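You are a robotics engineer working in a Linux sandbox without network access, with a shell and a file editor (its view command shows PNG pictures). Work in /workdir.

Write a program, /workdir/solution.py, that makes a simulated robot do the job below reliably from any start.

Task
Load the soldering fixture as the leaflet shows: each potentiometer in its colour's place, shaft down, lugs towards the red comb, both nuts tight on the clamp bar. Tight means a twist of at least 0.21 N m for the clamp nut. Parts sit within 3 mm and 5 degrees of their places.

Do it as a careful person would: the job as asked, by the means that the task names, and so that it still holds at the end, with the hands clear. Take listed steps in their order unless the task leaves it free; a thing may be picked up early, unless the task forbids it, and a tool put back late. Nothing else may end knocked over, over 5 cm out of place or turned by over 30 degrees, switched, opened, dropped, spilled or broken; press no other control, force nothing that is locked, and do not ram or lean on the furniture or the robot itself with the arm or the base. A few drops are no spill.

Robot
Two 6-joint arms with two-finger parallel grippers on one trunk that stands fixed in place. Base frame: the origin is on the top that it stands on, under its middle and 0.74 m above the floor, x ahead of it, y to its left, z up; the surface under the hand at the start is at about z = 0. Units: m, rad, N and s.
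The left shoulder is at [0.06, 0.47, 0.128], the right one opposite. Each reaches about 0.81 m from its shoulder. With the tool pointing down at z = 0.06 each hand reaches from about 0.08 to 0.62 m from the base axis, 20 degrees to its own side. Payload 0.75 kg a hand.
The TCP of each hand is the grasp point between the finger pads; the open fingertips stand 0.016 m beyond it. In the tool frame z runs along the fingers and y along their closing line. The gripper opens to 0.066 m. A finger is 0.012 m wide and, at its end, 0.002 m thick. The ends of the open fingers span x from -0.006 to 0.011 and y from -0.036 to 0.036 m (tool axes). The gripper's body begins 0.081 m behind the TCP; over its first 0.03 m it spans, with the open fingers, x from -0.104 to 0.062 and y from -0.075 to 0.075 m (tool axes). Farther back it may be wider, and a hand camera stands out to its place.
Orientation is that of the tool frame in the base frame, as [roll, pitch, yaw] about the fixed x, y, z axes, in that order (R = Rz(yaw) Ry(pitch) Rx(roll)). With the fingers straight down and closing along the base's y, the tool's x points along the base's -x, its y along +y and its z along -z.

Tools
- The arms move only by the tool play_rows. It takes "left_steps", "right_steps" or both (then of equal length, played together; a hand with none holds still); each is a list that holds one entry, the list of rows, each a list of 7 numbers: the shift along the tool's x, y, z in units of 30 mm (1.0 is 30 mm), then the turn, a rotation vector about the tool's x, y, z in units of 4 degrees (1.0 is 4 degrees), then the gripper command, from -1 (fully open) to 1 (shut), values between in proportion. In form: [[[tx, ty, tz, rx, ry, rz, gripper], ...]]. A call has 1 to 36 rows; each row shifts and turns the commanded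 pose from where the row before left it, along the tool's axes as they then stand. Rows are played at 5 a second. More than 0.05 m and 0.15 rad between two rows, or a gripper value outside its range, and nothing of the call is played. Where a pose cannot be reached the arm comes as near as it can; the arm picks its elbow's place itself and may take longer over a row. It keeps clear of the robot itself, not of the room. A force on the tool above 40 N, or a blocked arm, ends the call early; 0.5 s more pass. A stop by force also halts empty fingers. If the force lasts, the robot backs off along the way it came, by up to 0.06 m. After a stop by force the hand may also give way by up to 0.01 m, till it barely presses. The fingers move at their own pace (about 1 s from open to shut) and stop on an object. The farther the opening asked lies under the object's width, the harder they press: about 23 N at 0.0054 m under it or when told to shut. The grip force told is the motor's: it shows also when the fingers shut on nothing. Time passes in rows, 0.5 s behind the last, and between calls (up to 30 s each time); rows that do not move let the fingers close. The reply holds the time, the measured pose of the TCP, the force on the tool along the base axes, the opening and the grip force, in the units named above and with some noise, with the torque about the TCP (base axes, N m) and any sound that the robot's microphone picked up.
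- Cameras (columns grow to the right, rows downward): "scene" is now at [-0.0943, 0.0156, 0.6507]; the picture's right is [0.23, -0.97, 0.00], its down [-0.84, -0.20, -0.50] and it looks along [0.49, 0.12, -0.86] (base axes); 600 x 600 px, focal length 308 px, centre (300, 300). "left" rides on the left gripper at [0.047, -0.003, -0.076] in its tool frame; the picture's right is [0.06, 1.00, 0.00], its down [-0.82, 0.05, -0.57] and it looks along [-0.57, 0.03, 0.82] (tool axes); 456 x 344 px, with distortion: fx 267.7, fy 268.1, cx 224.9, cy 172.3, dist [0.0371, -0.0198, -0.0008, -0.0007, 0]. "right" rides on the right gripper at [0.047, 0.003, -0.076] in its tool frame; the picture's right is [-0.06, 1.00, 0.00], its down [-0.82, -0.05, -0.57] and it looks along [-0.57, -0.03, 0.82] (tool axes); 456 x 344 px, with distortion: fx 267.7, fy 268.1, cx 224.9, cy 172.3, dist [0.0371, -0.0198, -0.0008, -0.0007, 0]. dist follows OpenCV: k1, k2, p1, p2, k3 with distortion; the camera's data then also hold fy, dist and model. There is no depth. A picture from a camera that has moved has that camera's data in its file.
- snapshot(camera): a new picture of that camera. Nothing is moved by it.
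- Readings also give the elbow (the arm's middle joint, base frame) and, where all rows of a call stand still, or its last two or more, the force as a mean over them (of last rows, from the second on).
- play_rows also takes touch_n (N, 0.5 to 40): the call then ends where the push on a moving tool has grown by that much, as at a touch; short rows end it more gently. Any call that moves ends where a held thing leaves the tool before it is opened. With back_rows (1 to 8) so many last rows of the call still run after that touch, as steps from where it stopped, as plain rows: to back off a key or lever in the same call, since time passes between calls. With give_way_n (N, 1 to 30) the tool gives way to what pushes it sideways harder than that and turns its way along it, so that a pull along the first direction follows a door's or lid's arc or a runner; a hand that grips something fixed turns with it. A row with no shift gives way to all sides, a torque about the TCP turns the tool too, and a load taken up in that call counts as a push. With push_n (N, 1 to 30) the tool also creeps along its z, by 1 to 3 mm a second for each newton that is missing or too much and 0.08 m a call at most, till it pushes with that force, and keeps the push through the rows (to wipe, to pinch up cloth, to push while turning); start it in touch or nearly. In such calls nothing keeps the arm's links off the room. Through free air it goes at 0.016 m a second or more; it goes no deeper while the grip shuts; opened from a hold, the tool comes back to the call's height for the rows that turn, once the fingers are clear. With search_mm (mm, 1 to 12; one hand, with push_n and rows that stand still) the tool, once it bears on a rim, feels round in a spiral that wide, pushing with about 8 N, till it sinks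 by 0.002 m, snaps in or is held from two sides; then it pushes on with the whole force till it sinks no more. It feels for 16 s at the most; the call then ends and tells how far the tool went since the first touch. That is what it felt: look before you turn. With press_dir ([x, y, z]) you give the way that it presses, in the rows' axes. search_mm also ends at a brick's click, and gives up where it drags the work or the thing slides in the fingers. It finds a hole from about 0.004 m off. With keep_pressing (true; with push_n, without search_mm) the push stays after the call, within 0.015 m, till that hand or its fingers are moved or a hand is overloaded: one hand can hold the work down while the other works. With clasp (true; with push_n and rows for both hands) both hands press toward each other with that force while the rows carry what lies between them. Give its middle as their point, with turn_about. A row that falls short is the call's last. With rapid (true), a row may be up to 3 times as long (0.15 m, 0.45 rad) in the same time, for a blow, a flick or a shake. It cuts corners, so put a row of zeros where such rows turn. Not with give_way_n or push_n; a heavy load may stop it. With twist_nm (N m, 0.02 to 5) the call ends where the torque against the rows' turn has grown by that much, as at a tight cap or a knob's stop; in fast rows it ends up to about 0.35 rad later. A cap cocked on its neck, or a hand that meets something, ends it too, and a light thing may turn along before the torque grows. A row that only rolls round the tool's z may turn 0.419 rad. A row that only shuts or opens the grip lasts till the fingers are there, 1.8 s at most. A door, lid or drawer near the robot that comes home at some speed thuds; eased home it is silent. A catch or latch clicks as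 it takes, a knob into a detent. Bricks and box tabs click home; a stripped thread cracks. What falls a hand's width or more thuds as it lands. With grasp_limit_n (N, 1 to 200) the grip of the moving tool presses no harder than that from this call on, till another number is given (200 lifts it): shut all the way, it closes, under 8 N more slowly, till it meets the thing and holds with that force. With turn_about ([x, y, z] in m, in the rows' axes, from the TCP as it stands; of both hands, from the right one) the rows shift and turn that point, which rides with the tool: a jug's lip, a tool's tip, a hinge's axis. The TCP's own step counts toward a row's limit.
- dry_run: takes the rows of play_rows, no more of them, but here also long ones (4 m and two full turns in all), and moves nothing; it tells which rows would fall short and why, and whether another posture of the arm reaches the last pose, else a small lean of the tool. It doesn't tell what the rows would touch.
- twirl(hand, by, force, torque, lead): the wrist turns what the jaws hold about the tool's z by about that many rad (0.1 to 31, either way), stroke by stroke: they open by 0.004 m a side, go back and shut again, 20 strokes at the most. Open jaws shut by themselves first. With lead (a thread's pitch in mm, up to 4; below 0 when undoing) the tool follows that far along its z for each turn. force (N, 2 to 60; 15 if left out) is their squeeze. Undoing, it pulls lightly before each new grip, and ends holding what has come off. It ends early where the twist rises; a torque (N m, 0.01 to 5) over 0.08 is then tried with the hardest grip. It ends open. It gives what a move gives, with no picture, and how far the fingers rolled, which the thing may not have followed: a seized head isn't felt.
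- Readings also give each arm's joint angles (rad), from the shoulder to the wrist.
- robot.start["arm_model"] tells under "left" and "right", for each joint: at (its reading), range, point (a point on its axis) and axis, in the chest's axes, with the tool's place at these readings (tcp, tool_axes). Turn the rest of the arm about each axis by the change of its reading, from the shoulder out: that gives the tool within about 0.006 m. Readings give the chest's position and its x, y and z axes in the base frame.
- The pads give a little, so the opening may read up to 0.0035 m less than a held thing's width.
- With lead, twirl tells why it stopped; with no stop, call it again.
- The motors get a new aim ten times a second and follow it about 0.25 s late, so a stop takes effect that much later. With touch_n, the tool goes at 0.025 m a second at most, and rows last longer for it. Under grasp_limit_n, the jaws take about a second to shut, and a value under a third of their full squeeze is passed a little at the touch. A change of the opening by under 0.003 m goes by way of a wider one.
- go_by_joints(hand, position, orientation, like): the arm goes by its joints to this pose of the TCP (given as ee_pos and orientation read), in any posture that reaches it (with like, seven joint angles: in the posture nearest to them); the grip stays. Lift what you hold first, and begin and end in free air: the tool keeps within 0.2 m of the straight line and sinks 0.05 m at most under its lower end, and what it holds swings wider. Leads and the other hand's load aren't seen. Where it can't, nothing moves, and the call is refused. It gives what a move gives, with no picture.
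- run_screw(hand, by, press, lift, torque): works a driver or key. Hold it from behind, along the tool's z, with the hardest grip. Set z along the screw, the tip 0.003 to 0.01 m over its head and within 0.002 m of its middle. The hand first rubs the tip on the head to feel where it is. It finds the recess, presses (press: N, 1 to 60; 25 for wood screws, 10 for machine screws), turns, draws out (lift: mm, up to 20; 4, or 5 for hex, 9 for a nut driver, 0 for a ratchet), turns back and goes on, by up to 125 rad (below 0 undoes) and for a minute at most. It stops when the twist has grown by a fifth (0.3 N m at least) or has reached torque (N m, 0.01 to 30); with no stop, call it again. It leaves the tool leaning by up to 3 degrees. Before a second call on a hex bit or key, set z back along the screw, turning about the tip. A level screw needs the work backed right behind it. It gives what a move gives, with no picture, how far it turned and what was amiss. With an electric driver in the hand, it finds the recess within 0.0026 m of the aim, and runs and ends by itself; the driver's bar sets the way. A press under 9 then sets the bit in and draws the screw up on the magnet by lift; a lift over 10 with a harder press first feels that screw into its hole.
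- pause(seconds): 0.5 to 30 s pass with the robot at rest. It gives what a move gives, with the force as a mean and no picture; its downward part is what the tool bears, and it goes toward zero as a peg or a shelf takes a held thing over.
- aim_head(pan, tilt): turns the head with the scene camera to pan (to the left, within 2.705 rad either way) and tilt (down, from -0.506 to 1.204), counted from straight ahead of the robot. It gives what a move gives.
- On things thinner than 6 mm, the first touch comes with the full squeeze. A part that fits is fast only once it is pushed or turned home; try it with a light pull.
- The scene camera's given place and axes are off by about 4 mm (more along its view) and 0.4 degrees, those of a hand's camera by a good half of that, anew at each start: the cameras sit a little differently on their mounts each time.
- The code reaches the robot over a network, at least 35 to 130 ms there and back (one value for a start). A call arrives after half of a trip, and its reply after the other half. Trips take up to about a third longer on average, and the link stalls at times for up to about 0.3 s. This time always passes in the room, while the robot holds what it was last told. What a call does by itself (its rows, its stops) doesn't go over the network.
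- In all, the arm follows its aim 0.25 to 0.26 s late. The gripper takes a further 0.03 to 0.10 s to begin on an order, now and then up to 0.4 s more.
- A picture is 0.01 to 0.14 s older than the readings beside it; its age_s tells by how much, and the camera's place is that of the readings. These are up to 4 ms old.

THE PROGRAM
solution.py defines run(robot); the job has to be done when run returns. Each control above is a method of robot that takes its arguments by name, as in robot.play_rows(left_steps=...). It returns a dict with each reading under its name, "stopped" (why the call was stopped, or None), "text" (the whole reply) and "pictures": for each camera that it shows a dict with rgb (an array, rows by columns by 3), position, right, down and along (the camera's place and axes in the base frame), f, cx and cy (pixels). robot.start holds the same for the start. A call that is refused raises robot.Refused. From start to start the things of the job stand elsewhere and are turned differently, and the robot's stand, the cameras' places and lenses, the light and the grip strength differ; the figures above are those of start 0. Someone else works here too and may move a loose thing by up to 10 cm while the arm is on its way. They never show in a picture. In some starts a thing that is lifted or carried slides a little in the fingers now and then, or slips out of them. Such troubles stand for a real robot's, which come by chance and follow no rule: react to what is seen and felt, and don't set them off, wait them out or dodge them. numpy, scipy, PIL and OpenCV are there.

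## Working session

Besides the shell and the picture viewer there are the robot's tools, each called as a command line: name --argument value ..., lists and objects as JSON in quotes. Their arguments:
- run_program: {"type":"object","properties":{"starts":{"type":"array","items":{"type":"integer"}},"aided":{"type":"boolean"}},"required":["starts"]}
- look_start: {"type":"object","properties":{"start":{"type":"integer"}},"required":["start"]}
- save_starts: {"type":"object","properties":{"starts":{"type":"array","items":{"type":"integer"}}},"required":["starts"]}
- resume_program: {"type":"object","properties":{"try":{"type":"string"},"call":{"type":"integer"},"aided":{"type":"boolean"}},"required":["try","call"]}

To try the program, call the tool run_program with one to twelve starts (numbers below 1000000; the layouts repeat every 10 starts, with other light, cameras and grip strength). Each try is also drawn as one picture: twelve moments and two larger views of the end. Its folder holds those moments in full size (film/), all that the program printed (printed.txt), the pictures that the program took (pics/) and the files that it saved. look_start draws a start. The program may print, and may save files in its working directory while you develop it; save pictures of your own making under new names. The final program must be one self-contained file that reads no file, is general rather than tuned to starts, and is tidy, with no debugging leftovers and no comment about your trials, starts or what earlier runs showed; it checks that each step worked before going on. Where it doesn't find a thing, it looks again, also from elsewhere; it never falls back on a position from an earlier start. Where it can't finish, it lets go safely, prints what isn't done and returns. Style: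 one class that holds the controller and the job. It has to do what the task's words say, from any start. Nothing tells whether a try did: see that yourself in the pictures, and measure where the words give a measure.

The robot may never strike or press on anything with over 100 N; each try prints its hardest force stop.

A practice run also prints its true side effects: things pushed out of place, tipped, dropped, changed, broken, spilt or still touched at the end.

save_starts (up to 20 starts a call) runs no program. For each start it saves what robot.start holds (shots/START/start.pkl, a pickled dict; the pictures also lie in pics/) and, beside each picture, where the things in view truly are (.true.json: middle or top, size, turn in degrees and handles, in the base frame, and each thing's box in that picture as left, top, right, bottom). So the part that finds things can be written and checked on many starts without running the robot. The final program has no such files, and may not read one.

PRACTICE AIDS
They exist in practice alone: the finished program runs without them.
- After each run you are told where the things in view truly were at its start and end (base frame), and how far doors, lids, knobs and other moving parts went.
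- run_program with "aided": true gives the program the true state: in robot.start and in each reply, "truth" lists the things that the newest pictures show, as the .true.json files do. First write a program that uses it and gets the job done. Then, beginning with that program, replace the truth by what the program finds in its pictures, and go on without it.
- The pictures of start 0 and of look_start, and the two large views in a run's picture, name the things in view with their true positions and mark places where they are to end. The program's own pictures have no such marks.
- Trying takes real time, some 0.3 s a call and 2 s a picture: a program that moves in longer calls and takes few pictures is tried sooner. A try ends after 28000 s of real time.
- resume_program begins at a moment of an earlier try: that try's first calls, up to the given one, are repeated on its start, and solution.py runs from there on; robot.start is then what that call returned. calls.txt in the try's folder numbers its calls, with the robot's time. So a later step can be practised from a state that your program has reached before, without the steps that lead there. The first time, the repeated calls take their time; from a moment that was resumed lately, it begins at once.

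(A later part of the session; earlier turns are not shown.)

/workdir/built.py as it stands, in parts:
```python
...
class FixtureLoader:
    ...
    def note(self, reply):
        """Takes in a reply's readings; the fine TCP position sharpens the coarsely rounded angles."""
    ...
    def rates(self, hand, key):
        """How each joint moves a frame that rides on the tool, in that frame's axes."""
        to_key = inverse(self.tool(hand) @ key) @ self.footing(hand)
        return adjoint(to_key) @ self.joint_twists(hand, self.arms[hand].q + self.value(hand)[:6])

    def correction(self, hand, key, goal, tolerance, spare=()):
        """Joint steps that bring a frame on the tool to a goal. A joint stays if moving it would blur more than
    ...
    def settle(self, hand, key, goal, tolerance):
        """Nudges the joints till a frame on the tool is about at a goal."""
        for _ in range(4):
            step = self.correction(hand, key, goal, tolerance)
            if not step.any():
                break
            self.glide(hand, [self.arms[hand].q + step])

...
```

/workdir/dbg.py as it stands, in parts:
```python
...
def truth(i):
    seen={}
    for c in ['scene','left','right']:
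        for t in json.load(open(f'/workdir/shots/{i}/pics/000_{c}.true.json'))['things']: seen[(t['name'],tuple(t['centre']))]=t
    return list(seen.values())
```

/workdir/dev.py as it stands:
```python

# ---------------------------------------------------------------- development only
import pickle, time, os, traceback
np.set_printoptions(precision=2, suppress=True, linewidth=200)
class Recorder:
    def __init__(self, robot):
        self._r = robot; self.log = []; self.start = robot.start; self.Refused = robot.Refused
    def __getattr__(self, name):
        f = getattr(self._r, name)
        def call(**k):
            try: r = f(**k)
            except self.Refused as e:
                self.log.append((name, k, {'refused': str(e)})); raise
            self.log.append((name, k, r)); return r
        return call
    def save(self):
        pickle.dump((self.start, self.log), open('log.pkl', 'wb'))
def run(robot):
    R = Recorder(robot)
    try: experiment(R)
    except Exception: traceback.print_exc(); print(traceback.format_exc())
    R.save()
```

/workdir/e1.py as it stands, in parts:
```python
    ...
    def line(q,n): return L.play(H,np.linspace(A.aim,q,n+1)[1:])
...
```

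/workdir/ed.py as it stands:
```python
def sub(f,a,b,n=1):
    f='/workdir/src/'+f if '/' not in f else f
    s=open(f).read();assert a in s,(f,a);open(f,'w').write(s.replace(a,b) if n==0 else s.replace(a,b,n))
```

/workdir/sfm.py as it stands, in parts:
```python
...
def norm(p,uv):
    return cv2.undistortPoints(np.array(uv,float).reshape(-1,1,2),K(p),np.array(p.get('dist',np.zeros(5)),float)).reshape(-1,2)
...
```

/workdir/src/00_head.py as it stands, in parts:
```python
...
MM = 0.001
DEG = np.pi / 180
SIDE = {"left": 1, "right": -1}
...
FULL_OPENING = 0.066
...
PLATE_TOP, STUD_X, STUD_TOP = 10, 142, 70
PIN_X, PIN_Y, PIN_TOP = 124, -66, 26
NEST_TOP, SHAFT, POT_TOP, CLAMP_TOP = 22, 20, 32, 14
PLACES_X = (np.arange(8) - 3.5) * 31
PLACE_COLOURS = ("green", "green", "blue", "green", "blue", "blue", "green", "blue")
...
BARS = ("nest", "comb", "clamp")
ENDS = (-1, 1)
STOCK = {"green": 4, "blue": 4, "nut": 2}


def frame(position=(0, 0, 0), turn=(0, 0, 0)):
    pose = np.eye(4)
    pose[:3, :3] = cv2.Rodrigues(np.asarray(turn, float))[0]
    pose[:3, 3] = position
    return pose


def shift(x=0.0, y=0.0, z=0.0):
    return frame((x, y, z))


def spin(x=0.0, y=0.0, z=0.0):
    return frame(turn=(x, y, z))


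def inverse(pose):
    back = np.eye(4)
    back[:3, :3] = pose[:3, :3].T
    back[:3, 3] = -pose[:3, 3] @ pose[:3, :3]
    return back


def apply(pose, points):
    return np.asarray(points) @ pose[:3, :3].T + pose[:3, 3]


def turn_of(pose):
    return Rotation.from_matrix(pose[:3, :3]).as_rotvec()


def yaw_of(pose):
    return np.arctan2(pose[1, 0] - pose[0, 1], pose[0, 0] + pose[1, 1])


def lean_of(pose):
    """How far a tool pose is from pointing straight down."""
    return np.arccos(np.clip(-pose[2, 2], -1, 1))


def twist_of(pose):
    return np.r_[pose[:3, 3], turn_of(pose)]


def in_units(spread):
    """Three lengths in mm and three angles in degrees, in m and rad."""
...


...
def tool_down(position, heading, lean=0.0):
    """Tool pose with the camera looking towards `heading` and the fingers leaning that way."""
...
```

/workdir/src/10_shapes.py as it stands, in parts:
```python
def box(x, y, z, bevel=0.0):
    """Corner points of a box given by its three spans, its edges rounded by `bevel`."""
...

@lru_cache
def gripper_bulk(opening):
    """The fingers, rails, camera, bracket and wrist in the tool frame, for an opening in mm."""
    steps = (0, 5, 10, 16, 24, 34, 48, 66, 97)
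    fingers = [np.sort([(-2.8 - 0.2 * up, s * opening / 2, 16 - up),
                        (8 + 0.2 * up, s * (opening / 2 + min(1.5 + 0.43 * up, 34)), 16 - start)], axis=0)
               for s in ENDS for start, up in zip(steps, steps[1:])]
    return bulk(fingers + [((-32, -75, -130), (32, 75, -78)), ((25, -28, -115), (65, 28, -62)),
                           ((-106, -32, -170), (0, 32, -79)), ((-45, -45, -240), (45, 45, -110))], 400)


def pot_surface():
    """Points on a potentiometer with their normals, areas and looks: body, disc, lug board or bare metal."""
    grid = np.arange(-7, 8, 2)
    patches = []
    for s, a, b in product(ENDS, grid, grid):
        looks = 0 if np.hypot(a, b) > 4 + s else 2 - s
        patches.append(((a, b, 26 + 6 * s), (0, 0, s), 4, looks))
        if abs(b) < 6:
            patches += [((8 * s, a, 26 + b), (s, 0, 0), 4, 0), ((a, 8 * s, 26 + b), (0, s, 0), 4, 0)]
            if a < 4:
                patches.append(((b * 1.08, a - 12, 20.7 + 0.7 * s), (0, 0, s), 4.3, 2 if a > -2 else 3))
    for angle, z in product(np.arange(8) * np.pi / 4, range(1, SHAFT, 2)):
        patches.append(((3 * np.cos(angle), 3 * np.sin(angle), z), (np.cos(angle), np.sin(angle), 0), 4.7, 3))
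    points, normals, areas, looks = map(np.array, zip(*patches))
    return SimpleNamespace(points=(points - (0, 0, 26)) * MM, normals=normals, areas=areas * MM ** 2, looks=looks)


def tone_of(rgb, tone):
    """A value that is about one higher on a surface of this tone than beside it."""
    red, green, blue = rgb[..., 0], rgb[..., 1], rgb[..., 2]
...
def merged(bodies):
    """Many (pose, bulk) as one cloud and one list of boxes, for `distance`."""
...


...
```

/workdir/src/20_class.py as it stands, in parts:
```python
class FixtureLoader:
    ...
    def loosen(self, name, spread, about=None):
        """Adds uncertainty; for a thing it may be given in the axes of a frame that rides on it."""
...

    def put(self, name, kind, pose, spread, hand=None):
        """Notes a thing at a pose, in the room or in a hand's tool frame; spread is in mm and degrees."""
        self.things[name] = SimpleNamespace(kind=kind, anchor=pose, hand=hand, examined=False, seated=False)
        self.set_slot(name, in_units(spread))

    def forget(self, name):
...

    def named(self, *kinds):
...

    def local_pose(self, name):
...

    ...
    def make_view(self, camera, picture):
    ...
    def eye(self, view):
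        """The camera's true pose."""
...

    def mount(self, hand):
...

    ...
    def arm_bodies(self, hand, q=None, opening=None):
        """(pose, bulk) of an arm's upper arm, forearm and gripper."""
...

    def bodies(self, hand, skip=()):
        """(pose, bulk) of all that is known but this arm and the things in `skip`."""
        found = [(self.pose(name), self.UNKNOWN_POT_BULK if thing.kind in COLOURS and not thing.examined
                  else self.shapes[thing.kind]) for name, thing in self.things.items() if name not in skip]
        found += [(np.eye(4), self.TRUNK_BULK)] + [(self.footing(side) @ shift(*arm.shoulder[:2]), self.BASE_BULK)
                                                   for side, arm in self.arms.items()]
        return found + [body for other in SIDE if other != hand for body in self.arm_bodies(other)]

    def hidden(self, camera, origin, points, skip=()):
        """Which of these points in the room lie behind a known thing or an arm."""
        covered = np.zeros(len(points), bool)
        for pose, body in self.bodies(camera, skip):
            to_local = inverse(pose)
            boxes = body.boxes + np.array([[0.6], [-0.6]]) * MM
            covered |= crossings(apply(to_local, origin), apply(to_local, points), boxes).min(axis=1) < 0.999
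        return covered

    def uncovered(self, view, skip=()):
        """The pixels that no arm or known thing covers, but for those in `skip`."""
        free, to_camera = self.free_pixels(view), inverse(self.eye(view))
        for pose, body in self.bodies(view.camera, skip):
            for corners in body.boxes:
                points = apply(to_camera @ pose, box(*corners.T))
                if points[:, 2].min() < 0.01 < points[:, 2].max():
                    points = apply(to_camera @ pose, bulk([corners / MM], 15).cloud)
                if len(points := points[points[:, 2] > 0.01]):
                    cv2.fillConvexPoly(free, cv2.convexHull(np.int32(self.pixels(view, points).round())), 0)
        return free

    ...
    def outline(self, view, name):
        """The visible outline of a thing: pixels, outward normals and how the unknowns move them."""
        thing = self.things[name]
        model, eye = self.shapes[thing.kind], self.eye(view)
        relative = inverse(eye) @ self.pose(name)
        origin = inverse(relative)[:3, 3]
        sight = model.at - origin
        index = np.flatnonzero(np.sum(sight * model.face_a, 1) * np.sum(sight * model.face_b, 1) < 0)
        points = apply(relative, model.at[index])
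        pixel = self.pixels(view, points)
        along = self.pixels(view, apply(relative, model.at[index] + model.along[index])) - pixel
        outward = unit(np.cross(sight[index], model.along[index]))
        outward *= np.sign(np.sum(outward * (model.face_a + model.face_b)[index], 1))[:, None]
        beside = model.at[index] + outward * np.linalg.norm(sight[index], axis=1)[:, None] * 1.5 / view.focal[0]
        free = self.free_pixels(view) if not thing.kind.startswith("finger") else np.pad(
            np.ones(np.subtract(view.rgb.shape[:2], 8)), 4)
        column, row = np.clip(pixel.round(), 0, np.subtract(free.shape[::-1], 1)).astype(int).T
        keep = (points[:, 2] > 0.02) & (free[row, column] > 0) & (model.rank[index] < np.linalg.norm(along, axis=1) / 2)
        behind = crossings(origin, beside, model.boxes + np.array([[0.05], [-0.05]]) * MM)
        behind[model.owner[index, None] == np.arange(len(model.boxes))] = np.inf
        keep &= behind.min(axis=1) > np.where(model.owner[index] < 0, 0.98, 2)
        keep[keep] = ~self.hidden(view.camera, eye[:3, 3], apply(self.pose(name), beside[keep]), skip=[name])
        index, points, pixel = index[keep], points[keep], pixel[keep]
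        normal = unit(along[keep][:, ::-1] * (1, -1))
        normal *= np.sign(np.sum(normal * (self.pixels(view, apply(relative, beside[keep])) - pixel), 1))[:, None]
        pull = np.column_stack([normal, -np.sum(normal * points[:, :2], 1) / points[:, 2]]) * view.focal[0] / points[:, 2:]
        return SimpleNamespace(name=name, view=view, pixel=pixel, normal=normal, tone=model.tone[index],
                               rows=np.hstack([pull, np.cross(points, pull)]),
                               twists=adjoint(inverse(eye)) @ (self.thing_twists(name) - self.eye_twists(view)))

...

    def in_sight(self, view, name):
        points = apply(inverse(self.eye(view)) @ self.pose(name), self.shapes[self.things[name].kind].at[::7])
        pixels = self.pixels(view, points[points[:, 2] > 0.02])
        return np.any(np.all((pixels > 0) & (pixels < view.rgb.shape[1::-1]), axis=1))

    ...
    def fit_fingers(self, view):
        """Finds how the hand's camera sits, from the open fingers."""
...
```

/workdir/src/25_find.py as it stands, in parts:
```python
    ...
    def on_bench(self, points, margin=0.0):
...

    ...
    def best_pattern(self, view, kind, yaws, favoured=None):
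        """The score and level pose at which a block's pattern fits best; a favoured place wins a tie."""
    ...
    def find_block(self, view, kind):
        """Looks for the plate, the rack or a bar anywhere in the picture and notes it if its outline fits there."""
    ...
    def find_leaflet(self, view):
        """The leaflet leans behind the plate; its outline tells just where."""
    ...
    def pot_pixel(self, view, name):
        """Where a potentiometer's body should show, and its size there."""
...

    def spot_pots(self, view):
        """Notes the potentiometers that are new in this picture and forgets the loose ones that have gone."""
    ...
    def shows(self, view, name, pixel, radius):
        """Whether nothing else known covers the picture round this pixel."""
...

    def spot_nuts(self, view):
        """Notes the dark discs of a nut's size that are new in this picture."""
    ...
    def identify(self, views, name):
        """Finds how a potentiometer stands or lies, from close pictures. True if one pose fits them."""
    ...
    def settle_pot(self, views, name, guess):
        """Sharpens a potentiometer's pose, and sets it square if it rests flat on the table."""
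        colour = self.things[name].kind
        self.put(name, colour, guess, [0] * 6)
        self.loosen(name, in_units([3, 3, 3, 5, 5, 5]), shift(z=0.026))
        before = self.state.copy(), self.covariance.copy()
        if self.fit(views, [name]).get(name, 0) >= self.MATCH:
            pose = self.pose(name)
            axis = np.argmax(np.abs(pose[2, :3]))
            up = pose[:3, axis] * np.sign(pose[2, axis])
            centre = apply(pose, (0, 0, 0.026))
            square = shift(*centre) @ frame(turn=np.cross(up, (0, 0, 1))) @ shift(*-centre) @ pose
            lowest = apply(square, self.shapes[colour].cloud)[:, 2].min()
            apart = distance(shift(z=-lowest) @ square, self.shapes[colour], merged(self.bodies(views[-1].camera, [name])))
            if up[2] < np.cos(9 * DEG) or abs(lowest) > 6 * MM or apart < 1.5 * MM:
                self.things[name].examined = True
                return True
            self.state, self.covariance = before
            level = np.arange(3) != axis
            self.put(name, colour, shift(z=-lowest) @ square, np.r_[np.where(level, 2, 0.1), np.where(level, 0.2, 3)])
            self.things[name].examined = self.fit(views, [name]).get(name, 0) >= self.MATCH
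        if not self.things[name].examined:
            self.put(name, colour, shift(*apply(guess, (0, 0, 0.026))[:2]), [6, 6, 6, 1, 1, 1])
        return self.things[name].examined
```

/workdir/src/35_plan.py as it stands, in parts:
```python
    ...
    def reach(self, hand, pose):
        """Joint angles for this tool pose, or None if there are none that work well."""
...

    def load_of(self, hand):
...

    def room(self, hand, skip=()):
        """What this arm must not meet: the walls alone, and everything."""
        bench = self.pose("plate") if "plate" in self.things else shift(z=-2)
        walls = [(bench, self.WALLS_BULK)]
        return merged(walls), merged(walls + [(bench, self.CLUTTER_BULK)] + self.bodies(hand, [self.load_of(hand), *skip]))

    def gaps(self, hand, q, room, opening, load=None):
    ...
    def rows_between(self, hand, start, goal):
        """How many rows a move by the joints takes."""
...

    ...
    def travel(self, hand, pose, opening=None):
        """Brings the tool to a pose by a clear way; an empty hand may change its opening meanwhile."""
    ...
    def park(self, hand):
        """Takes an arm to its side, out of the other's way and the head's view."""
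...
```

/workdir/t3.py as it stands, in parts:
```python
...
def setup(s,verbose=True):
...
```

```bash
cd /workdir && python - <<'E'
from ed import *
sub('00_head.py','STOCK = {"green": 4, "blue": 4, "nut": 2}\n','''WIDTH = {"nest": 28, "comb": 14, "clamp": 14, "nut": 29.4, "green": 16, "blue": 16}
''')
s=open('src/10_shapes.py').read()
a=s.index('def pot_surface')
s=s[:a]+'''@lru_cache
def grasps(kind):
    """Ways to hold a part: the tool's pose in the part's frame, the point pinched, and a cost."""
    leans, headings, holds = (0, 10, -10, 20, -20, 30, -30, 42, -42), (0, 180), [(11 if kind == "clamp" else 13, 9, 0)]
    if kind == "nut":
        headings, holds = range(0, 360, 30), [(12, 9, 0)]
    if kind in COLOURS:
        leans = [quarter + lean for quarter in range(-90, 270, 90) for lean in (0, 10, -10, 20, -20, 30, -30, 40, -40)]
        headings, holds = range(0, 360, 90), [(27.5, 11.5, 0), (28, 14, 1), (24, 14, 1.2)]
    found = []
    for heading, lean, (height, depth, cost) in product(headings, leans, holds):
        pinch = tool_down((0, 0, height * MM), heading * DEG, lean * DEG)
        pose = pinch @ shift(0 if kind == "nut" else -2.6 * MM, 0, -depth * MM)
        if kind in COLOURS and heading % 180 == 0:
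            if apply(pose, box((-2.8, 8), (0, 0), (-20, 16)) * MM)[:, 2].min() < 22.5 * MM:
                continue
            cost += 0.7
        found.append(SimpleNamespace(pose=pose, pinch=pinch, cost=cost))
    return found


def rests(kind):
    """The poses in which a part stays on a level surface at the origin."""
    if kind not in COLOURS:
        return [np.eye(4)]
    lying = [(spin(x=-np.pi / 2), 8), (spin(y=np.pi / 2), 8), (spin(y=-np.pi / 2), 8), (spin(x=np.pi), 6)]
    return [np.eye(4)] + [shift(z=height * MM) @ turn @ shift(z=-0.026) for turn, height in lying]


'''+s[a:]
open('src/10_shapes.py','w').write(s)
sub('20_class.py','''    def in_sight(self, view, name):
''','''    def in_sight(self, view, name):
        if view.camera == "scene" and self.things[name].kind in COLOURS:
            return False
''')
sub('35_plan.py','''    def room(self, hand, skip=()):
        """What this arm must not meet: the walls alone, and everything."""
        bench = self.pose("plate") if "plate" in self.things else shift(z=-2)
        walls = [(bench, self.WALLS_BULK)]
        return merged(walls), merged(walls + [(bench, self.CLUTTER_BULK)] + self.bodies(hand, [self.load_of(hand), *skip]))
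''','''    def room(self, hand, skip=()):
        """What this arm must not meet: the walls alone, and everything."""
        bench = self.pose("plate") if "plate" in self.things else shift(z=-2)
        walls = [(bench, self.WALLS_BULK)]
        return merged(walls), merged(walls + [(bench, self.CLUTTER_BULK)] + self.bodies([hand, self.load_of(hand), *skip]))
''')
sub('20_class.py','''    def bodies(self, hand, skip=()):
        """(pose, bulk) of all that is known but this arm and the things in `skip`."""''','''    def bodies(self, skip):
        """(pose, bulk) of all that is known but the arms and things named in `skip`."""''')
sub('20_class.py','for other in SIDE if other != hand for body in self.arm_bodies(other)]','for hand in SIDE if hand not in skip for body in self.arm_bodies(hand)]')
sub('20_class.py','def hidden(self, camera, origin, points, skip=()):','def hidden(self, origin, points, skip):')
sub('20_class.py','self.bodies(camera, skip)','self.bodies(skip)')
sub('20_class.py','self.bodies(view.camera, skip)','self.bodies([view.camera, *skip])')
sub('20_class.py','self.hidden(view.camera, eye[:3, 3], apply(self.pose(name), beside[keep]), skip=[name])','self.hidden(eye[:3, 3], apply(self.pose(name), beside[keep]), [view.camera, name])')
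sub('25_find.py','self.bodies(views[-1].camera, [name])','self.bodies([*SIDE, name])')
sub('20_class.py','anchor=pose, hand=hand, examined=False, seated=False)','anchor=pose, hand=hand, examined=bool(hand), seated=False)')
open('src/40_look.py','w').write('''    # ------------------------------------------------------------------ looking

    def view(self, camera):
        return self.make_view(camera, self.robot.snapshot(camera=camera)["pictures"][camera])

    def look(self, views, name=None):
        """Fits everything known to these pictures, with a wider search for one thing."""
        names = [each for each, thing in self.things.items()
                 if thing.kind != "leaflet" and (thing.examined or thing.kind not in COLOURS)]
        large = [each for each in self.named("plate", "rack", *BARS) if each != name and not self.things[each].hand]
        return self.fit(views, names, large, [name] if name else [])

    def face(self, hand, point, span, headings=range(0, 360, 30), leans=(0, 15, -15, 30, -30, 45), skip=()):
        """Brings a hand's camera to see a point from a distance, in the open part of its picture."""
        sight = self.mount(hand)[:3, 3] + span * np.array([-np.sin(17 * DEG), 0, np.cos(17 * DEG)])
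        options, room = [], self.room(hand)
        for heading, lean, farther in product(headings, leans, (0, 0.035, 0.08)):
            pose = tool_down(point, heading * DEG, lean * DEG) @ shift(*-sight * (1 + farther / span))
            if (q := self.reach(hand, pose)) is not None:
                cost = self.rows_between(hand, self.arms[hand].q, q) + abs(lean - leans[0]) / 2 + farther / 0.003
                options.append((cost, q, pose))
        for _, q, pose in sorted(options, key=lambda option: option[0]):
            if np.all(self.gaps(hand, q, room, FULL_OPENING) > (0.012, 0.02, 0.05)) and not self.hidden(
                    (pose @ self.mount(hand))[:3, 3], np.array([point]), [hand, *skip])[0]:
                return self.travel(hand, pose, FULL_OPENING)
        raise RuntimeError(f"the {hand} camera has no clear view")

    def calibrate(self, hand):
        """Looks at the bench in several postures, so that the arm's errors become known."""
        plate = self.pose("plate")
        if hand == "left":
            plans = [((-170, -25), 0.3, 0, 0), ((-160, -25), 0.22, -90, 15), ((-160, -25), 0.19, 60, -15), ((150, -25), 0.2, -60, 20)]
        else:
            plans = [((230, -50), 0.3, 60, 0), ((170, -30), 0.22, 90, 20), ((270, -60), 0.2, 0, -10), ((250, -90), 0.2, 160, 0)]
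        good = 0
        for place, span, heading, lean in plans:
            self.face(hand, apply(plate, np.array([*place, 30]) * MM), span, [heading + turn for turn in (0, 30, -30, 60, -60)],
                      [lean + more for more in (0, 15, -15, 30)], self.named(*COLOURS, "nut"))
            view = self.view(hand)
            large = self.named("plate", "rack", *BARS)
            good += max(self.fit([view], large + self.named("nut"), large).values(), default=0) > 0.7
        if good < 2:
            raise RuntimeError(f"the {hand} camera's pictures do not fit the bench")

    def survey(self):
        """Looks over the bench from the head: notes the parts that are new or have moved, forgets those gone."""
        view = self.view("scene")
        match = self.look([view])
        for kind in BARS:
            if kind not in self.things or not self.things[kind].seated:
                self.find_block(view, kind)
        for name in self.named("nut"):
            if not self.things[name].seated and match.get(name, 0) < 0.7:
                self.forget(name)
        self.spot_pots(view)
        self.spot_nuts(view)

    def examine(self, name):
        """Finds how a potentiometer stands, from close by, and does the same for its neighbours."""
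        centre = apply(self.pose(name), (0, 0, 0.026))
        hand = "left" if np.linalg.norm((centre - self.arms["left"].shoulder)[:2]) < 0.62 else "right"
        self.park(self.other(hand))
        self.things[name].examined = False
        self.face(hand, centre, 0.145, skip=self.named(*COLOURS))
        view = self.view(hand)
        self.look([view])
        self.spot_pots(view)
        for each in self.named(*COLOURS):
            pixel, size = self.pot_pixel(view, each)
            if not self.things[each].examined and (each == name or size > 21 and self.shows(view, each, pixel, 2 * size)):
                self.identify([view], each)
        if name not in self.things or not self.things[name].examined:
            if name in self.things:
                self.forget(name)
            raise RuntimeError("a potentiometer was not where it had been seen")

''')
open('src/50_handle.py','w').write('''    # ------------------------------------------------------------------ choosing how to move a part

    @staticmethod
    def other(hand):
        return "right" if hand == "left" else "left"

    def wide(self, name):
        """The opening with which the fingers pass a part's sides."""
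        return (WIDTH[self.things[name].kind] + 11) * MM

    def holds(self, hand, name, pose, among, room, rise=0.028):
        """The cost of each grasp with which a hand can come down on a part at this pose."""
        found = {}
        for index in among:
            grasp = grasps(self.things[name].kind)[index]
            tool = pose @ grasp.pose
            if lean_of(tool) > 56 * DEG or abs(tool[2, 1]) > 0.6:
                continue
            q, above = self.reach(hand, tool), self.reach(hand, shift(z=rise) @ tool)
            if q is None or above is None:
                continue
            gaps = self.gaps(hand, q, room, self.wide(name))
            if np.all(gaps > (0.005, 0.001, 0.002)):
                gaps = np.minimum(gaps, self.gaps(hand, above, room, self.wide(name)))
                tight = np.maximum(1 - gaps / (0.018, 0.005, 0.003), 0) @ (4, 5, 2)
                stretched = max(0.9 - above[2], 0) * 5
                if np.all(gaps > (0.005, 0.001, 0.002)):
                    found[index] = (lean_of(tool) / 0.4) ** 2 + tight + stretched + 0.1 * abs(q[5]) + grasp.cost
        return found

    def spots(self, name, hand):
        """Free poses on the table that this hand and the left one reach, the better ones first."""
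        kind, cell, corner = self.things[name].kind, 4 * MM, np.array([-0.3, -0.6])
        free = np.ones((320, 300), np.uint8)
        for pose, body in self.bodies([*SIDE, name]) + [(self.pose("plate"), each) for each in (self.WALLS_BULK, self.CLUTTER_BULK)]:
            for low, high in body.boxes[body.boxes[:, 0, 2] < 0.05]:
                cv2.fillConvexPoly(free, cv2.convexHull(np.int32((apply(pose, box(*zip(low, high)))[:, :2] - corner) / cell)), 0)
        room = cv2.distanceTransform(free, cv2.DIST_L2, 5) * cell
        places = np.array([(x, y, 0) for x, y in product(np.arange(0.05, 0.55, 0.012), np.arange(-0.25, 0.5, 0.012))])
        places = places[self.on_bench(places, 40)]
        radii = np.array([np.linalg.norm((places - self.arms[each].shoulder)[:, :2], axis=1) for each in ("left", hand)])
        strain = np.maximum(np.abs(radii - 0.42) - 0.11, 0).sum(axis=0) / 0.03
        options = []
        for rest, yaw in product(rests(kind), np.arange(0, 360, 10 if kind in BARS else 45) * DEG):
            outline = apply(spin(z=yaw) @ rest, self.shapes[kind].cloud[::5])
            column, row = np.int32((places[:, None] + outline)[..., :2] / cell - corner / cell).T
            gap = room[row, column].min(axis=0)
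            cost = np.where(gap > 0.012, strain + np.maximum((0.03 if kind in BARS else 0.06) - gap, 0) / 0.01, np.inf)
            cost += self.random.random(len(cost))
            options += [(cost[k], shift(*places[k]) @ spin(z=yaw) @ rest) for k in np.argsort(cost)[:3] if cost[k] < np.inf]
        return [pose for _, pose in sorted(options, key=lambda option: option[0])]

    def plan(self, name, step):
        """The next move of a part: hand, grasp, and either its seat or a spot on the table from which it gets on."""
        kind = self.things[name].kind
        ways = grasps(kind)
        rooms = {hand: self.room(hand, [name, *SIDE]) for hand in SIDE}
        takes = {hand: self.holds(hand, name, self.pose(name), range(len(ways)), rooms[hand]) for hand in SIDE}
        steep = [k for k, way in enumerate(ways) if lean_of(way.pose) < step.lean * DEG + 0.01]
        seats = [(2 * cost + self.blindness(step, seat @ ways[k].pose), k, seat) for seat in step.seats
                 for k, cost in self.holds("left", name, self.pose(step.base) @ seat, steep, rooms["left"], step.rise + 0.012).items()]
        direct = [(cost + takes["left"][k], k, seat) for cost, k, seat in seats if k in takes["left"]]
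        if direct:
            _, k, seat = min(direct, key=lambda option: option[0])
            return SimpleNamespace(hand="left", grasp=ways[k], seat=seat, spot=None)
        stages = [{k: cost for cost, k, _ in sorted(seats, key=lambda option: -option[0])}]
        if kind in COLOURS:
            stages += [{k: 0 for k, way in enumerate(ways) if lean_of(way.pose) < limit * DEG} for limit in (51, 141)]
        for wanted, hand in product(stages, SIDE):
            options = []
            for spot in self.spots(name, hand) if takes[hand] else ():
                onward = [k for k in wanted if lean_of(spot @ ways[k].pose) < 56 * DEG]
                if onward and (puts := self.holds(hand, name, spot, takes[hand], rooms[hand])):
                    if again := self.holds("left", name, spot, onward, rooms["left"]):
                        k = min(puts, key=lambda k: puts[k] + takes[hand][k])
                        options.append((puts[k] + takes[hand][k] + min(again[j] + wanted[j] for j in again), k, spot))
                if len(options) == 12:
                    break
            if options:
                _, k, spot = min(options, key=lambda option: option[0])
                return SimpleNamespace(hand=hand, grasp=ways[k], seat=None, spot=spot)
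        raise RuntimeError(f"no hand can bring {step.label} to its place")

    @staticmethod
    def blindness(step, tool):
        """A bar is best held with the camera towards its left end, since the other hand watches the right one."""
        return 2.0 * (step.kind in BARS and tool[0, 0] < 0)

    # ------------------------------------------------------------------ taking and leaving a part

    def confirm(self, hand, name, pinch):
        """Checks from just above that a part still lies where it was, and refines that."""
        kind = self.things[name].kind
        self.loosen(name, in_units([0.4, 0.4, 0.2, 0.2, 0.2, 0.3]))
        views = [self.view(camera) for camera in ([hand, "scene"] if kind in BARS else [hand])]
        there = self.look(views, name).get(name, 0) >= 0.62
        if there and kind in BARS:
            pose = self.pose(name)
            there = np.linalg.norm((self.best_pattern(views[1], kind, [yaw_of(pose)], pose[:3, 3])[1] - pose)[:2, 3]) < 0.01
        if not there:
            self.things[name].examined = False
            raise RuntimeError(f"the {kind} part has been moved")

    def pick(self, hand, name, grasp):
        """Takes a part and lifts it a little."""
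        kind, hover = self.things[name].kind, shift(z=0.028)
        self.park(self.other(hand))
        self.travel(hand, hover @ self.pose(name) @ grasp.pose, self.wide(name))
        self.confirm(hand, name, grasp.pinch)
        key, pose = inverse(grasp.pose) @ grasp.pinch, self.pose(name)
        if np.linalg.norm((pose @ grasp.pinch - self.tool(hand) @ key)[:2, 3]) > 2.5 * MM:
            self.line(hand, shift(z=0.024) @ pose @ grasp.pose)
        self.line(hand, shift(z=1 * MM) @ pose @ grasp.pose)
        if (self.tool(hand) @ key - pose @ grasp.pinch)[2, 3] > 5 * MM:
            raise RuntimeError(f"the fingers met something above the {kind} part")
        self.settle(hand, key, pose @ grasp.pinch, [0.5, 0.35, 0.5, 0.7, 0.7, 0.7])
        self.grip(hand, 0)
        if not -4.5 < self.arms[hand].opening / MM - WIDTH[kind] < 1.5:
            raise RuntimeError(f"the fingers did not shut on the {kind} part")
        pinch = inverse(self.tool(hand)) @ pose @ grasp.pinch
        squared = frame(pinch[:3, 3] * (1, 0, 1), (0, turn_of(pinch)[1], 0))
        self.put(name, kind, squared @ inverse(grasp.pinch), [0] * 6, hand)
        self.things[name].pinch = grasp.pinch
        self.loosen(name, in_units([0.7, 0.25, 0.5, 0.3, 0.8, 0.3]), grasp.pinch)
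        self.line(hand, hover @ self.tool(hand))

    def carrying(self, name, pose):
        """The tool pose at which a held part has this pose."""
        return pose @ inverse(self.local_pose(name))

    def check_load(self, name, cameras):
        """Measures a held part, which may have slid in the fingers, and the things about it."""
        thing, views = self.things[name], [self.view(camera) for camera in cameras]
        self.loosen(name, in_units([2 if thing.kind in BARS else 0.25, 0.05, 0.25, 0.05, 0.5, 0.05]), thing.pinch)
        match = self.look(views, name).get(name, 0)
        if match < 0.72:
            self.loosen(name, in_units([5, 0.3, 4, 0.5, 6, 0.5]), thing.pinch)
            match = self.fit(views, [name], [name]).get(name, 0)
        if match < self.MATCH:
            raise RuntimeError(f"the {thing.kind} part has shifted in the fingers")

    def release(self, name, pose, spread):
        """Lets go of a part that rests at this pose and lifts the hand off it."""
        hand, kind = self.things[name].hand, self.things[name].kind
        self.grip(hand, self.wide(name))
        self.put(name, kind, pose, spread)
        self.things[name].examined = True
        self.line(hand, shift(z=0.028) @ self.tool(hand))

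    def put_down(self, name, spot):
        """Sets a held part on the table."""
        hand, kind = self.things[name].hand, self.things[name].kind
        self.travel(hand, self.carrying(name, shift(z=0.03) @ spot))
        self.check_load(name, [hand, "scene"] if kind in BARS else [hand])
        self.line(hand, self.carrying(name, shift(z=4 * MM) @ spot))
        self.settle(hand, self.local_pose(name), shift(z=3 * MM) @ spot, [3, 3, 1, 0.7, 0.7, 0.7])
        self.line(hand, shift(z=-1.2 * MM - (self.pose(name) - spot)[2, 3]) @ self.tool(hand), 0.003, touching=True)
        off = self.pose(name) @ inverse(spot)
        self.release(name, shift(*(self.pose(name) - spot)[:2, 3]) @ spot, [1.5, 1.5, 0.2, 0.2, 0.2, 1])
        self.things[name].examined = False

    # ------------------------------------------------------------------ fitting a part

    def enter(self, name, mouth, tolerance, depth):
        """Lines a held part up over its opening, then sinks it in by the shoulder alone. Returns how far it went."""
        arm, key = self.arms["left"], self.local_pose(name)
        for tries_left in range(6, -1, -1):
            step = self.correction("left", key, mouth, tolerance, spare=[1])
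            sinking = -self.rates("left", key)[2, 1]
            if not tries_left or not np.delete(step, 1).any():
                break
            above = step[1] * sinking - 2.5 * MM
            step[1] = 0 if -1.2 * MM < above < 0 else above / sinking
            self.glide("left", [arm.q + step])
        plunge = np.eye(6)[1] * (step[1] + depth / sinking)
        self.glide("left", [arm.q + share * plunge for share in (0.4, 0.7, 1)], touching=True)
        return (mouth - self.pose(name))[2, 3]

    def insert(self, name, step, seat):
        """Brings a held part over its pins or hole and down onto its seat."""
        cameras, tolerance = ["left"], [0.15, 0.15, 1, 0.6, 0.6, 0.6]

        def at(height):
            return shift(z=height) @ self.pose(step.base) @ seat

        self.travel("left", self.carrying(name, at(step.rise + 0.014)))
        if step.kind in BARS:
            cameras, tolerance = ["left", "right", "scene"], [0.15, 0.15, 1, 0.4, 0.15, 0.06]
            end = apply(at(step.rise), (STUD_X * MM * seat[0, 0], 0, 0))
            self.face("right", end, 0.17, range(30, 151, 15), (30, 20, 40, 50), [name, "plate", "nest", "comb"])
        for _ in range(4):
            self.check_load(name, cameras)
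            self.line("left", self.carrying(name, at(step.rise + 0.005)), 0.005)
            self.check_load(name, cameras)
            if self.enter(name, at(step.rise), tolerance, 0.005) > 0.0028:
                break
            self.line("left", self.carrying(name, at(step.rise + 0.012)), 0.005)
        else:
            raise RuntimeError(f"{step.label} did not go in")
        if step.kind != "nut":
            self.line("left", self.carrying(name, at(-1.5 * MM)), 0.005, touching=True)

''')
open('src/60_job.py','w').write('''    # ------------------------------------------------------------------ the job

    @staticmethod
    def steps():
        """The leaflet's steps: the part, what it sits on and how, the height at which it enters, the tool's most lean."""
        def step(label, kind, base, place, rise, yaws=(0,), lean=30):
            seats = [frame(np.multiply(place, MM), (0, 0, yaw * DEG)) for yaw in yaws]
            return SimpleNamespace(label=label, kind=kind, base=base, seats=seats, rise=rise * MM, lean=lean, part=None)
        clamp_seat = NEST_TOP + POT_TOP - SHAFT
        listed = [step("the nest bar", "nest", "plate", (0, 0, PLATE_TOP), STUD_TOP - PLATE_TOP),
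                  step("the comb", "comb", "plate", (0, PIN_Y, PLATE_TOP), PIN_TOP - PLATE_TOP, (0, 180))]
        listed += [step(f"the {colour} potentiometer for place {k + 1}", colour, "nest", (x, 0, NEST_TOP - SHAFT), SHAFT, lean=40)
                   for colour in COLOURS for k, x in enumerate(PLACES_X) if PLACE_COLOURS[k] == colour]
        listed.append(step("the clamp bar", "clamp", "nest", (0, 0, clamp_seat), STUD_TOP - PLATE_TOP - clamp_seat, (0, 180)))
        return listed + [step(f"the {side} nut", "nut", "clamp", (-s * STUD_X, 0, CLAMP_TOP),
                              STUD_TOP - PLATE_TOP - clamp_seat - CLAMP_TOP, range(0, 360, 90), 0) for side, s in SIDE.items()]

    def prepare(self):
        """Finds the fixture and all about it, and calibrates both arms."""
        start = self.note(self.robot.start)
        for hand in SIDE:
            self.fit_fingers(self.make_view(hand, start["pictures"][hand]))
        view = self.make_view("scene", start["pictures"]["scene"])
        if not self.find_block(view, "plate"):
            raise RuntimeError("the fixture's plate is not in sight")
        self.put("plate", "plate", self.pose("plate"), [0] * 6)
        self.find_leaflet(view)
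        self.find_block(view, "rack")
        for hand in ("right", "left"):
            self.park(hand)
        self.survey()
        for hand in ("right", "left"):
            self.calibrate(hand)
            self.park("right")

    def choose(self, kind):
        """The loose part of a kind that is nearest to the left hand."""
        loose = [name for name in self.named(kind) if not self.things[name].seated]
        if not loose:
            raise RuntimeError(f"no loose {kind} part is in sight")
        return min(loose, key=lambda name: np.linalg.norm((self.pose(name) - self.tool("left"))[:2, 3]))

    def load(self, step):
        """Brings a part to its seat, by way of the table if it must be turned over or handed across."""
        name = self.choose(step.kind)
        for _ in range(5):
            if step.kind in COLOURS and not self.things[name].examined:
                self.examine(name)
            move = self.plan(name, step)
            self.pick(move.hand, name, move.grasp)
            if move.spot is None:
                self.insert(name, step, move.seat)
                if step.kind == "nut":
                    return self.tighten(name, step, move.seat)
                self.release(name, self.pose(step.base) @ move.seat, [0.5, 0.5, 0.5, 0.5, 0.2, 1 if step.kind in COLOURS else 0.2])
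                self.things[name].seated, step.part = True, name
                self.look([self.view("left")], name)
                return
            self.put_down(name, move.spot)
        raise RuntimeError(f"{step.label} does not come to hand")
''')
open('dev.py','w').write('''
# ---------------------------------------------------------------- development only
import pickle, time, os, traceback, functools
np.set_printoptions(precision=2, suppress=True, linewidth=200)
class Recorder:
    def __init__(self, robot, start=None, calls=0):
        self._r = robot; self.log = []; self.start = start or robot.start; self.Refused = robot.Refused; self.calls = calls; self.t = 0; self.last = robot.start
    def __getattr__(self, name):
        f = getattr(self._r, name)
        def call(**k):
            self.calls += 1
            try: r = f(**k)
            except self.Refused as e:
                self.log.append((name, k, {'refused': str(e)})); print('REFUSED', name, e); raise
            self.t = r.get('t', self.t)
            if 't' in r: self.last = r
            if r.get('stopped') or name == 'twirl' or 'sound' in r.get('text', '') or 'heard' in r.get('text', ''):
                print('   !!', name, [l for l in r['text'].splitlines() if not l.startswith(('left_', 'right_', 'chest', 'head', 'left joints', 'right joints'))])
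            self.log.append((name, k, r)); return r
        return call
    def save(self):
        pickle.dump((self.start, self.log), open('log.pkl', 'wb'))
def overlay(L, view, sc=2):
    im = cv2.resize((255*(view.rgb.clip(0,255)/255)**0.7).astype(np.uint8)[...,::-1], None, fx=sc, fy=sc, interpolation=cv2.INTER_CUBIC)
    for e in L.edges:
        if e.view is view:
            for i, p in enumerate(e.pixel):
                ok = e.trust[i] > 0.2 and abs(e.miss[i]) < 1
                cv2.circle(im, tuple(np.int32(((p+.5)*sc-.5)*16).tolist()), 12, (0,255,0) if ok else (0,0,255), -1, cv2.LINE_AA, 4)
    return im
def mm(T): 
    t = twist_of(T); return ' '.join(f'{v:.2f}' for v in np.r_[t[:3]*1e3, t[3:]/DEG])
class Dev(FixtureLoader):
    fits = 0
    def say(self, *a): print(f'[{self.robot.calls} {self.robot.t:.0f}s]', *a, flush=True)
    def view(self, camera):
        v = super().view(camera); v.call = self.robot.calls; return v
    def fit(self, views, names, *s):
        before = {h: self.tool(h) for h in SIDE}; loc = {n: self.local_pose(n) for n in names if self.things[n].hand}
        m = super().fit(views, names, *s); self.fits += 1
        cams = [v.camera for v in views]
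        self.say('  fit', self.fits, cams, {k: round(float(x), 2) for k, x in m.items()},
                 *[f'd{h[0]} {mm(inverse(before[h]) @ self.tool(h))}' for h in SIDE if h in cams],
                 *[f'| in hand {mm(inverse(p) @ self.local_pose(n))}' for n, p in loc.items() if 'finger' not in n])
        for v in views: cv2.imwrite(f'f{self.fits:03d}_{v.camera}.jpg', overlay(self, v), [cv2.IMWRITE_JPEG_QUALITY, 88])
        return m
    def glide(self, hand, path, touching=False):
        super().glide(hand, path, touching)
        self.say('  glide', hand[0], len(path), 'touch' if touching else '', 'dq', (self.arms[hand].q - path[-1])*1e3, 'miss mm', ((self.tool(hand) - self.tool(hand, path[-1]))[:3, 3])*1e3, 'F', self.robot.last[hand + '_wrist_force'])
    def enter(self, name, mouth, *a):
        self.say('enter from', mm(inverse(mouth) @ self.pose(name)))
        d = super().enter(name, mouth, *a); self.say('entered', round(d*1e3, 2), mm(inverse(mouth) @ self.pose(name))); return d
    def release(self, name, pose, spread):
        self.say('release', name, mm(inverse(pose) @ self.pose(name))); super().release(name, pose, spread)
    def grip(self, hand, opening):
        super().grip(hand, opening); self.say('  grip', hand, opening, self.arms[hand].opening, self.robot.last[hand + '_grip_force'])
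    def plan(self, name, step):
        t = time.time(); m = super().plan(name, step)
        self.say('plan', name, mm(self.pose(name)), m.hand, 'grasp', mm(m.grasp.pose), 'seat' if m.spot is None else 'spot ' + mm(m.spot), round(time.time() - t, 1)); return m
    def route(self, hand, goal, opening, margin):
        t = time.time(); r = super().route(hand, goal, opening, margin)
        self.say('  route', hand, margin, r and len(r), self.tool(hand, goal)[:3, 3]*1e3, goal, round(time.time() - t, 1)); return r
    def checkpoint(self, tag):
        d = {k: v for k, v in self.__dict__.items() if k not in ('robot', 'shapes', 'surface', 'edges')}
        pickle.dump((self.robot.start, self.robot.calls, d), open(f'cp_{self.robot.calls}.pkl', 'wb')); self.say('CHECKPOINT', tag, self.robot.calls)
def revive(robot, path):
    start, calls, d = pickle.load(open(path, 'rb')); R = Recorder(robot, start, calls); L = Dev(R); L.__dict__.update(d); return L
def run(robot):
    L = revive(robot, RESUME) if RESUME else Dev(Recorder(robot))
    try: experiment(L)
    except Exception: print(traceback.format_exc())
    L.robot.save()
''')
open('e1.py','w').write('''RESUME=None
def experiment(L):
    L.prepare();L.todo=L.steps();L.checkpoint('prepared')
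    for k,step in enumerate(L.todo[:3]):
        for a in range(2):
            try: L.load(step);break
            except RuntimeError as e:
                L.say('SETBACK',e)
                if 'moved' not in str(e): raise
                for h in SIDE: L.park(h)
                L.survey()
        L.checkpoint(step.label)
''')
E
cat > t7.py <<'E'
from t3 import *
import sys
def mm(T):
    t = twist_of(T); return ' '.join(f'{v:.0f}' for v in np.r_[t[:3]*1e3, t[3:]/DEG])
for i in map(int,sys.argv[1:]):
    L,v,E=setup(start(i));print('== start',i)
    T=truth(i)
    for n in L.named(*COLOURS):
        t=min((t for t in T if 'potent' in t['name']),key=lambda t:np.linalg.norm(L.pose(n)[:2,3]-t['centre'][:2]))
        L.put(n,L.things[n].kind,frame(L.pose(n)[:3,3],(0,0,t['yaw']*DEG)),[1]*6);L.things[n].examined=True
    for h in SIDE: L.arms[h].q=L.reach(h,tool_down((0.33,0.42*SIDE[h],.28),0))
    for step in L.steps():
        n=L.choose(step.kind)
        for k in range(3):
            t0=time.time()
            try: m=L.plan(n,step)
            except RuntimeError as e: print('  FAIL',n,mm(L.pose(n)),e);m=SimpleNamespace(spot=None,seat=step.seats[0]);break
            t1=time.time();goal=m.spot if m.spot is not None else L.pose(step.base)@m.seat
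            h=m.hand;A=L.arms[h];q0=A.q
            q1=L.reach(h,shift(z=.028)@L.pose(n)@m.grasp.pose);r1=[len(L.route(h,q1,.066,.018) or [])]
            A.q=q1;src=L.pose(n);L.put(n,step.kind,inverse(m.grasp.pose),[1]*6,h)
            q2=L.reach(h,shift(z=.03 if m.spot is not None else step.rise+.012)@goal@m.grasp.pose)
            for mg in(.018,.009,.004):
                r1.append(len(L.route(h,q2,WIDTH[step.kind]*MM,mg) or []))
                if r1[-1]:break
            A.q=q2 if h=='left' else q0
            print(' ',n,mm(src),h,'lean',round(lean_of(src@m.grasp.pose)/DEG),'->','seat' if m.spot is None else mm(m.spot),'roll',q1[5].round(1),q2[5].round(1),'routes',r1,round(t1-t0,1),round(time.time()-t1,1))
            L.put(n,step.kind,goal,[1]*6);L.things[n].examined=True
            if m.spot is None:break
            L.arms['left'].q=L.reach('left',tool_down((0.33,0.42,.28),0))
        L.put(n,step.kind,L.pose(step.base)@m.seat,[1]*6);L.things[n].examined=L.things[n].seated=True
E
python t7.py 0 1
```

```text
== start 0
  nest 201 -107 0 -0 -0 -4 left lean 10 -> seat roll 1.8 -2.4 routes [3, 3] 0.1 0.8
  FAIL comb 289 -279 -0 -0 0 3 no hand can bring the comb to its place
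  green 2 377 175 0 0 0 38 left lean 0 -> seat roll -1.4 0.8 routes [2, 3] 0.5 0.5
  green 1 383 311 0 0 0 61 left lean 0 -> seat roll -1.5 0.7 routes [2, 3] 0.5 0.7
  green 4 132 343 0 0 0 21 left lean 20 -> seat roll 0.1 1.8 routes [3, 3] 0.4 1.0
  green 3 236 538 0 0 0 86 left lean 10 -> seat roll 1.7 -2.5 routes [3, 3] 0.4 0.9
  blue 8 153 224 0 -0 -0 -151 left lean 0 -> seat roll 1.4 0.7 routes [2, 3] 0.6 0.5
  blue 7 332 279 0 0 0 44 left lean 0 -> seat roll -1.4 0.6 routes [3, 3] 0.6 1.0
  blue 5 434 333 0 0 0 -13 left lean 0 -> seat roll -0.1 0.5 routes [2, 3] 0.6 0.5
  blue 6 340 518 0 0 0 94 left lean 0 -> seat roll 1.7 -2.7 routes [2, 4] 0.4 0.6
  clamp 219 -198 0 -0 -0 13 right lean 0 -> 98 2 0 0 0 100 roll 0.8 -0.3 routes [2, 3] 0.8 0.6
  clamp 98 2 0 0 0 100 left lean 0 -> seat roll -0.1 -2.5 routes [3, 3] 0.2 1.0
  nut 9 374 123 0 -0 0 0 left lean 0 -> seat roll -0.3 -0.2 routes [3, 3] 0.7 0.8
  nut 10 133 82 -0 0 -0 -0 left lean 0 -> seat roll -0.3 -0.1 routes [3, 3] 0.7 0.7
== start 1
  nest 224 -42 0 0 -0 5 left lean 0 -> seat roll 1.8 -2.4 routes [3, 3] 0.2 0.8
  comb 315 -155 -0 -0 0 -3 right lean 0 -> 146 50 0 0 0 120 roll 0.9 -0.7 routes [2, 3] 1.1 0.5
  comb 146 50 0 0 0 120 left lean 20 -> seat roll -0.3 -2.2 routes [3, 3] 0.2 1.0
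  green 4 201 170 0 0 0 -40 left lean 0 -> seat roll -0.4 0.9 routes [3, 3] 0.7 1.0
  green 3 198 241 0 0 0 -79 left lean 0 -> seat roll -1.2 -0.7 routes [2, 4] 0.7 0.6
  green 1 413 235 0 -0 -0 -93 left lean 0 -> seat roll -0.5 -0.8 routes [2, 3] 0.6 0.5
  green 2 188 313 0 0 0 99 left lean 0 -> seat roll 2.1 -1.0 routes [2, 3] 0.7 0.7
  blue 6 376 337 0 0 0 -28 left lean 0 -> seat roll 0.1 0.8 routes [2, 3] 0.6 0.7
  blue 8 146 380 0 0 0 43 left lean 20 -> seat roll 0.0 1.8 routes [3, 4] 0.5 1.3
  blue 7 284 532 0 0 0 51 left lean 0 -> seat roll -0.6 0.6 routes [3, 4] 0.6 0.9
  blue 5 349 576 0 0 0 -82 left lean 10 -> seat roll 1.5 0.5 routes [3, 4] 0.4 1.1
  clamp 251 -106 -0 0 0 1 right lean 0 -> 134 -22 0 0 0 110 roll 1.1 -0.5 routes [3, 3] 0.9 0.6
  clamp 134 -22 0 0 0 110 left lean 0 -> seat roll -0.2 -2.4 routes [3, 3] 0.2 0.9
  nut 9 363 132 0 -0 0 0 left lean 0 -> seat roll -0.3 -0.0 routes [3, 3] 0.7 0.9
  nut 10 376 22 0 -0 0 0 left lean 0 -> seat roll 0.1 -0.0 routes [3, 3] 0.6 0.7
```

```bash
cd /workdir && cat > t8.py <<'E'
from t3 import *
L,v,E=setup(start(0))
L.put('nest','nest',L.pose('plate')@shift(z=.01),[1]*6)
room=L.room('right',['comb',*SIDE])
for k,w in enumerate(grasps('comb')):
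    q=L.reach('right',L.pose('comb')@w.pose)
    print(k,q,q is not None and L.gaps('right',q,room,.025)*1e3)
S=L.spots('comb','right');print(len(S),[twist_of(s)[[0,1,5]] for s in S[:6]])
E
python t8.py
```

```text
0 [ 0.69  0.06  2.25 -0.    0.83  0.64] [30.   -0.99  6.  ]
1 [ 0.77 -0.01  2.35 -0.18  0.68  0.86] [30.   -3.1   4.99]
2 [0.62 0.15 2.14 0.11 1.   0.51] [30.   -1.31  4.99]
3 [ 0.86 -0.05  2.45 -0.49  0.56  1.21] [30.   -3.38  4.23]
4 [0.57 0.25 2.03 0.19 1.17 0.42] [30.   -1.31  4.23]
5 [ 0.97 -0.07  2.54 -0.93  0.52  1.71] [30.   -3.61  3.74]
6 [0.53 0.36 1.92 0.24 1.34 0.37] [30.   -3.29  3.74]
7 [ 1.11 -0.02  2.63 -1.41  0.63  2.3 ] [30.   -8.71  3.51]
8 [0.49 0.49 1.8  0.29 1.54 0.33] [30.   -3.4   3.51]
9 [ 0.7   0.05  2.26 -0.    0.83 -2.49] [30.   -0.99  6.  ]
10 [ 0.63  0.14  2.15  0.11  1.   -2.63] [30.   -1.31  4.99]
11 [ 0.78 -0.02  2.37 -0.19  0.67 -2.27] [30.   -3.1   4.99]
12 [ 0.58  0.24  2.05  0.19  1.17 -2.71] [30.   -1.31  4.23]
13 [ 0.88 -0.06  2.47 -0.5   0.55 -1.9 ] [30.   -3.38  4.23]
14 [ 0.53  0.34  1.94  0.24  1.34 -2.77] [30.   -3.29  3.74]
15 [ 0.99 -0.06  2.55 -0.95  0.52 -1.39] [30.   -3.61  3.74]
16 [ 0.49  0.48  1.81  0.29  1.54 -2.81] [30.   -3.4   3.51]
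17 [ 1.13 -0.01  2.64 -1.42  0.64 -0.81] [30.   -8.71  3.51]
108 [array([0.09, 0.06, 1.75]), array([ 0.1 , -0.01, -1.4 ]), array([ 0.09, -0.02, -1.57]), array([ 0.09, -0.03,  1.57]), array([ 0.09, -0.07,  0.87]), array([0.09, 0.01, 1.57])]
```

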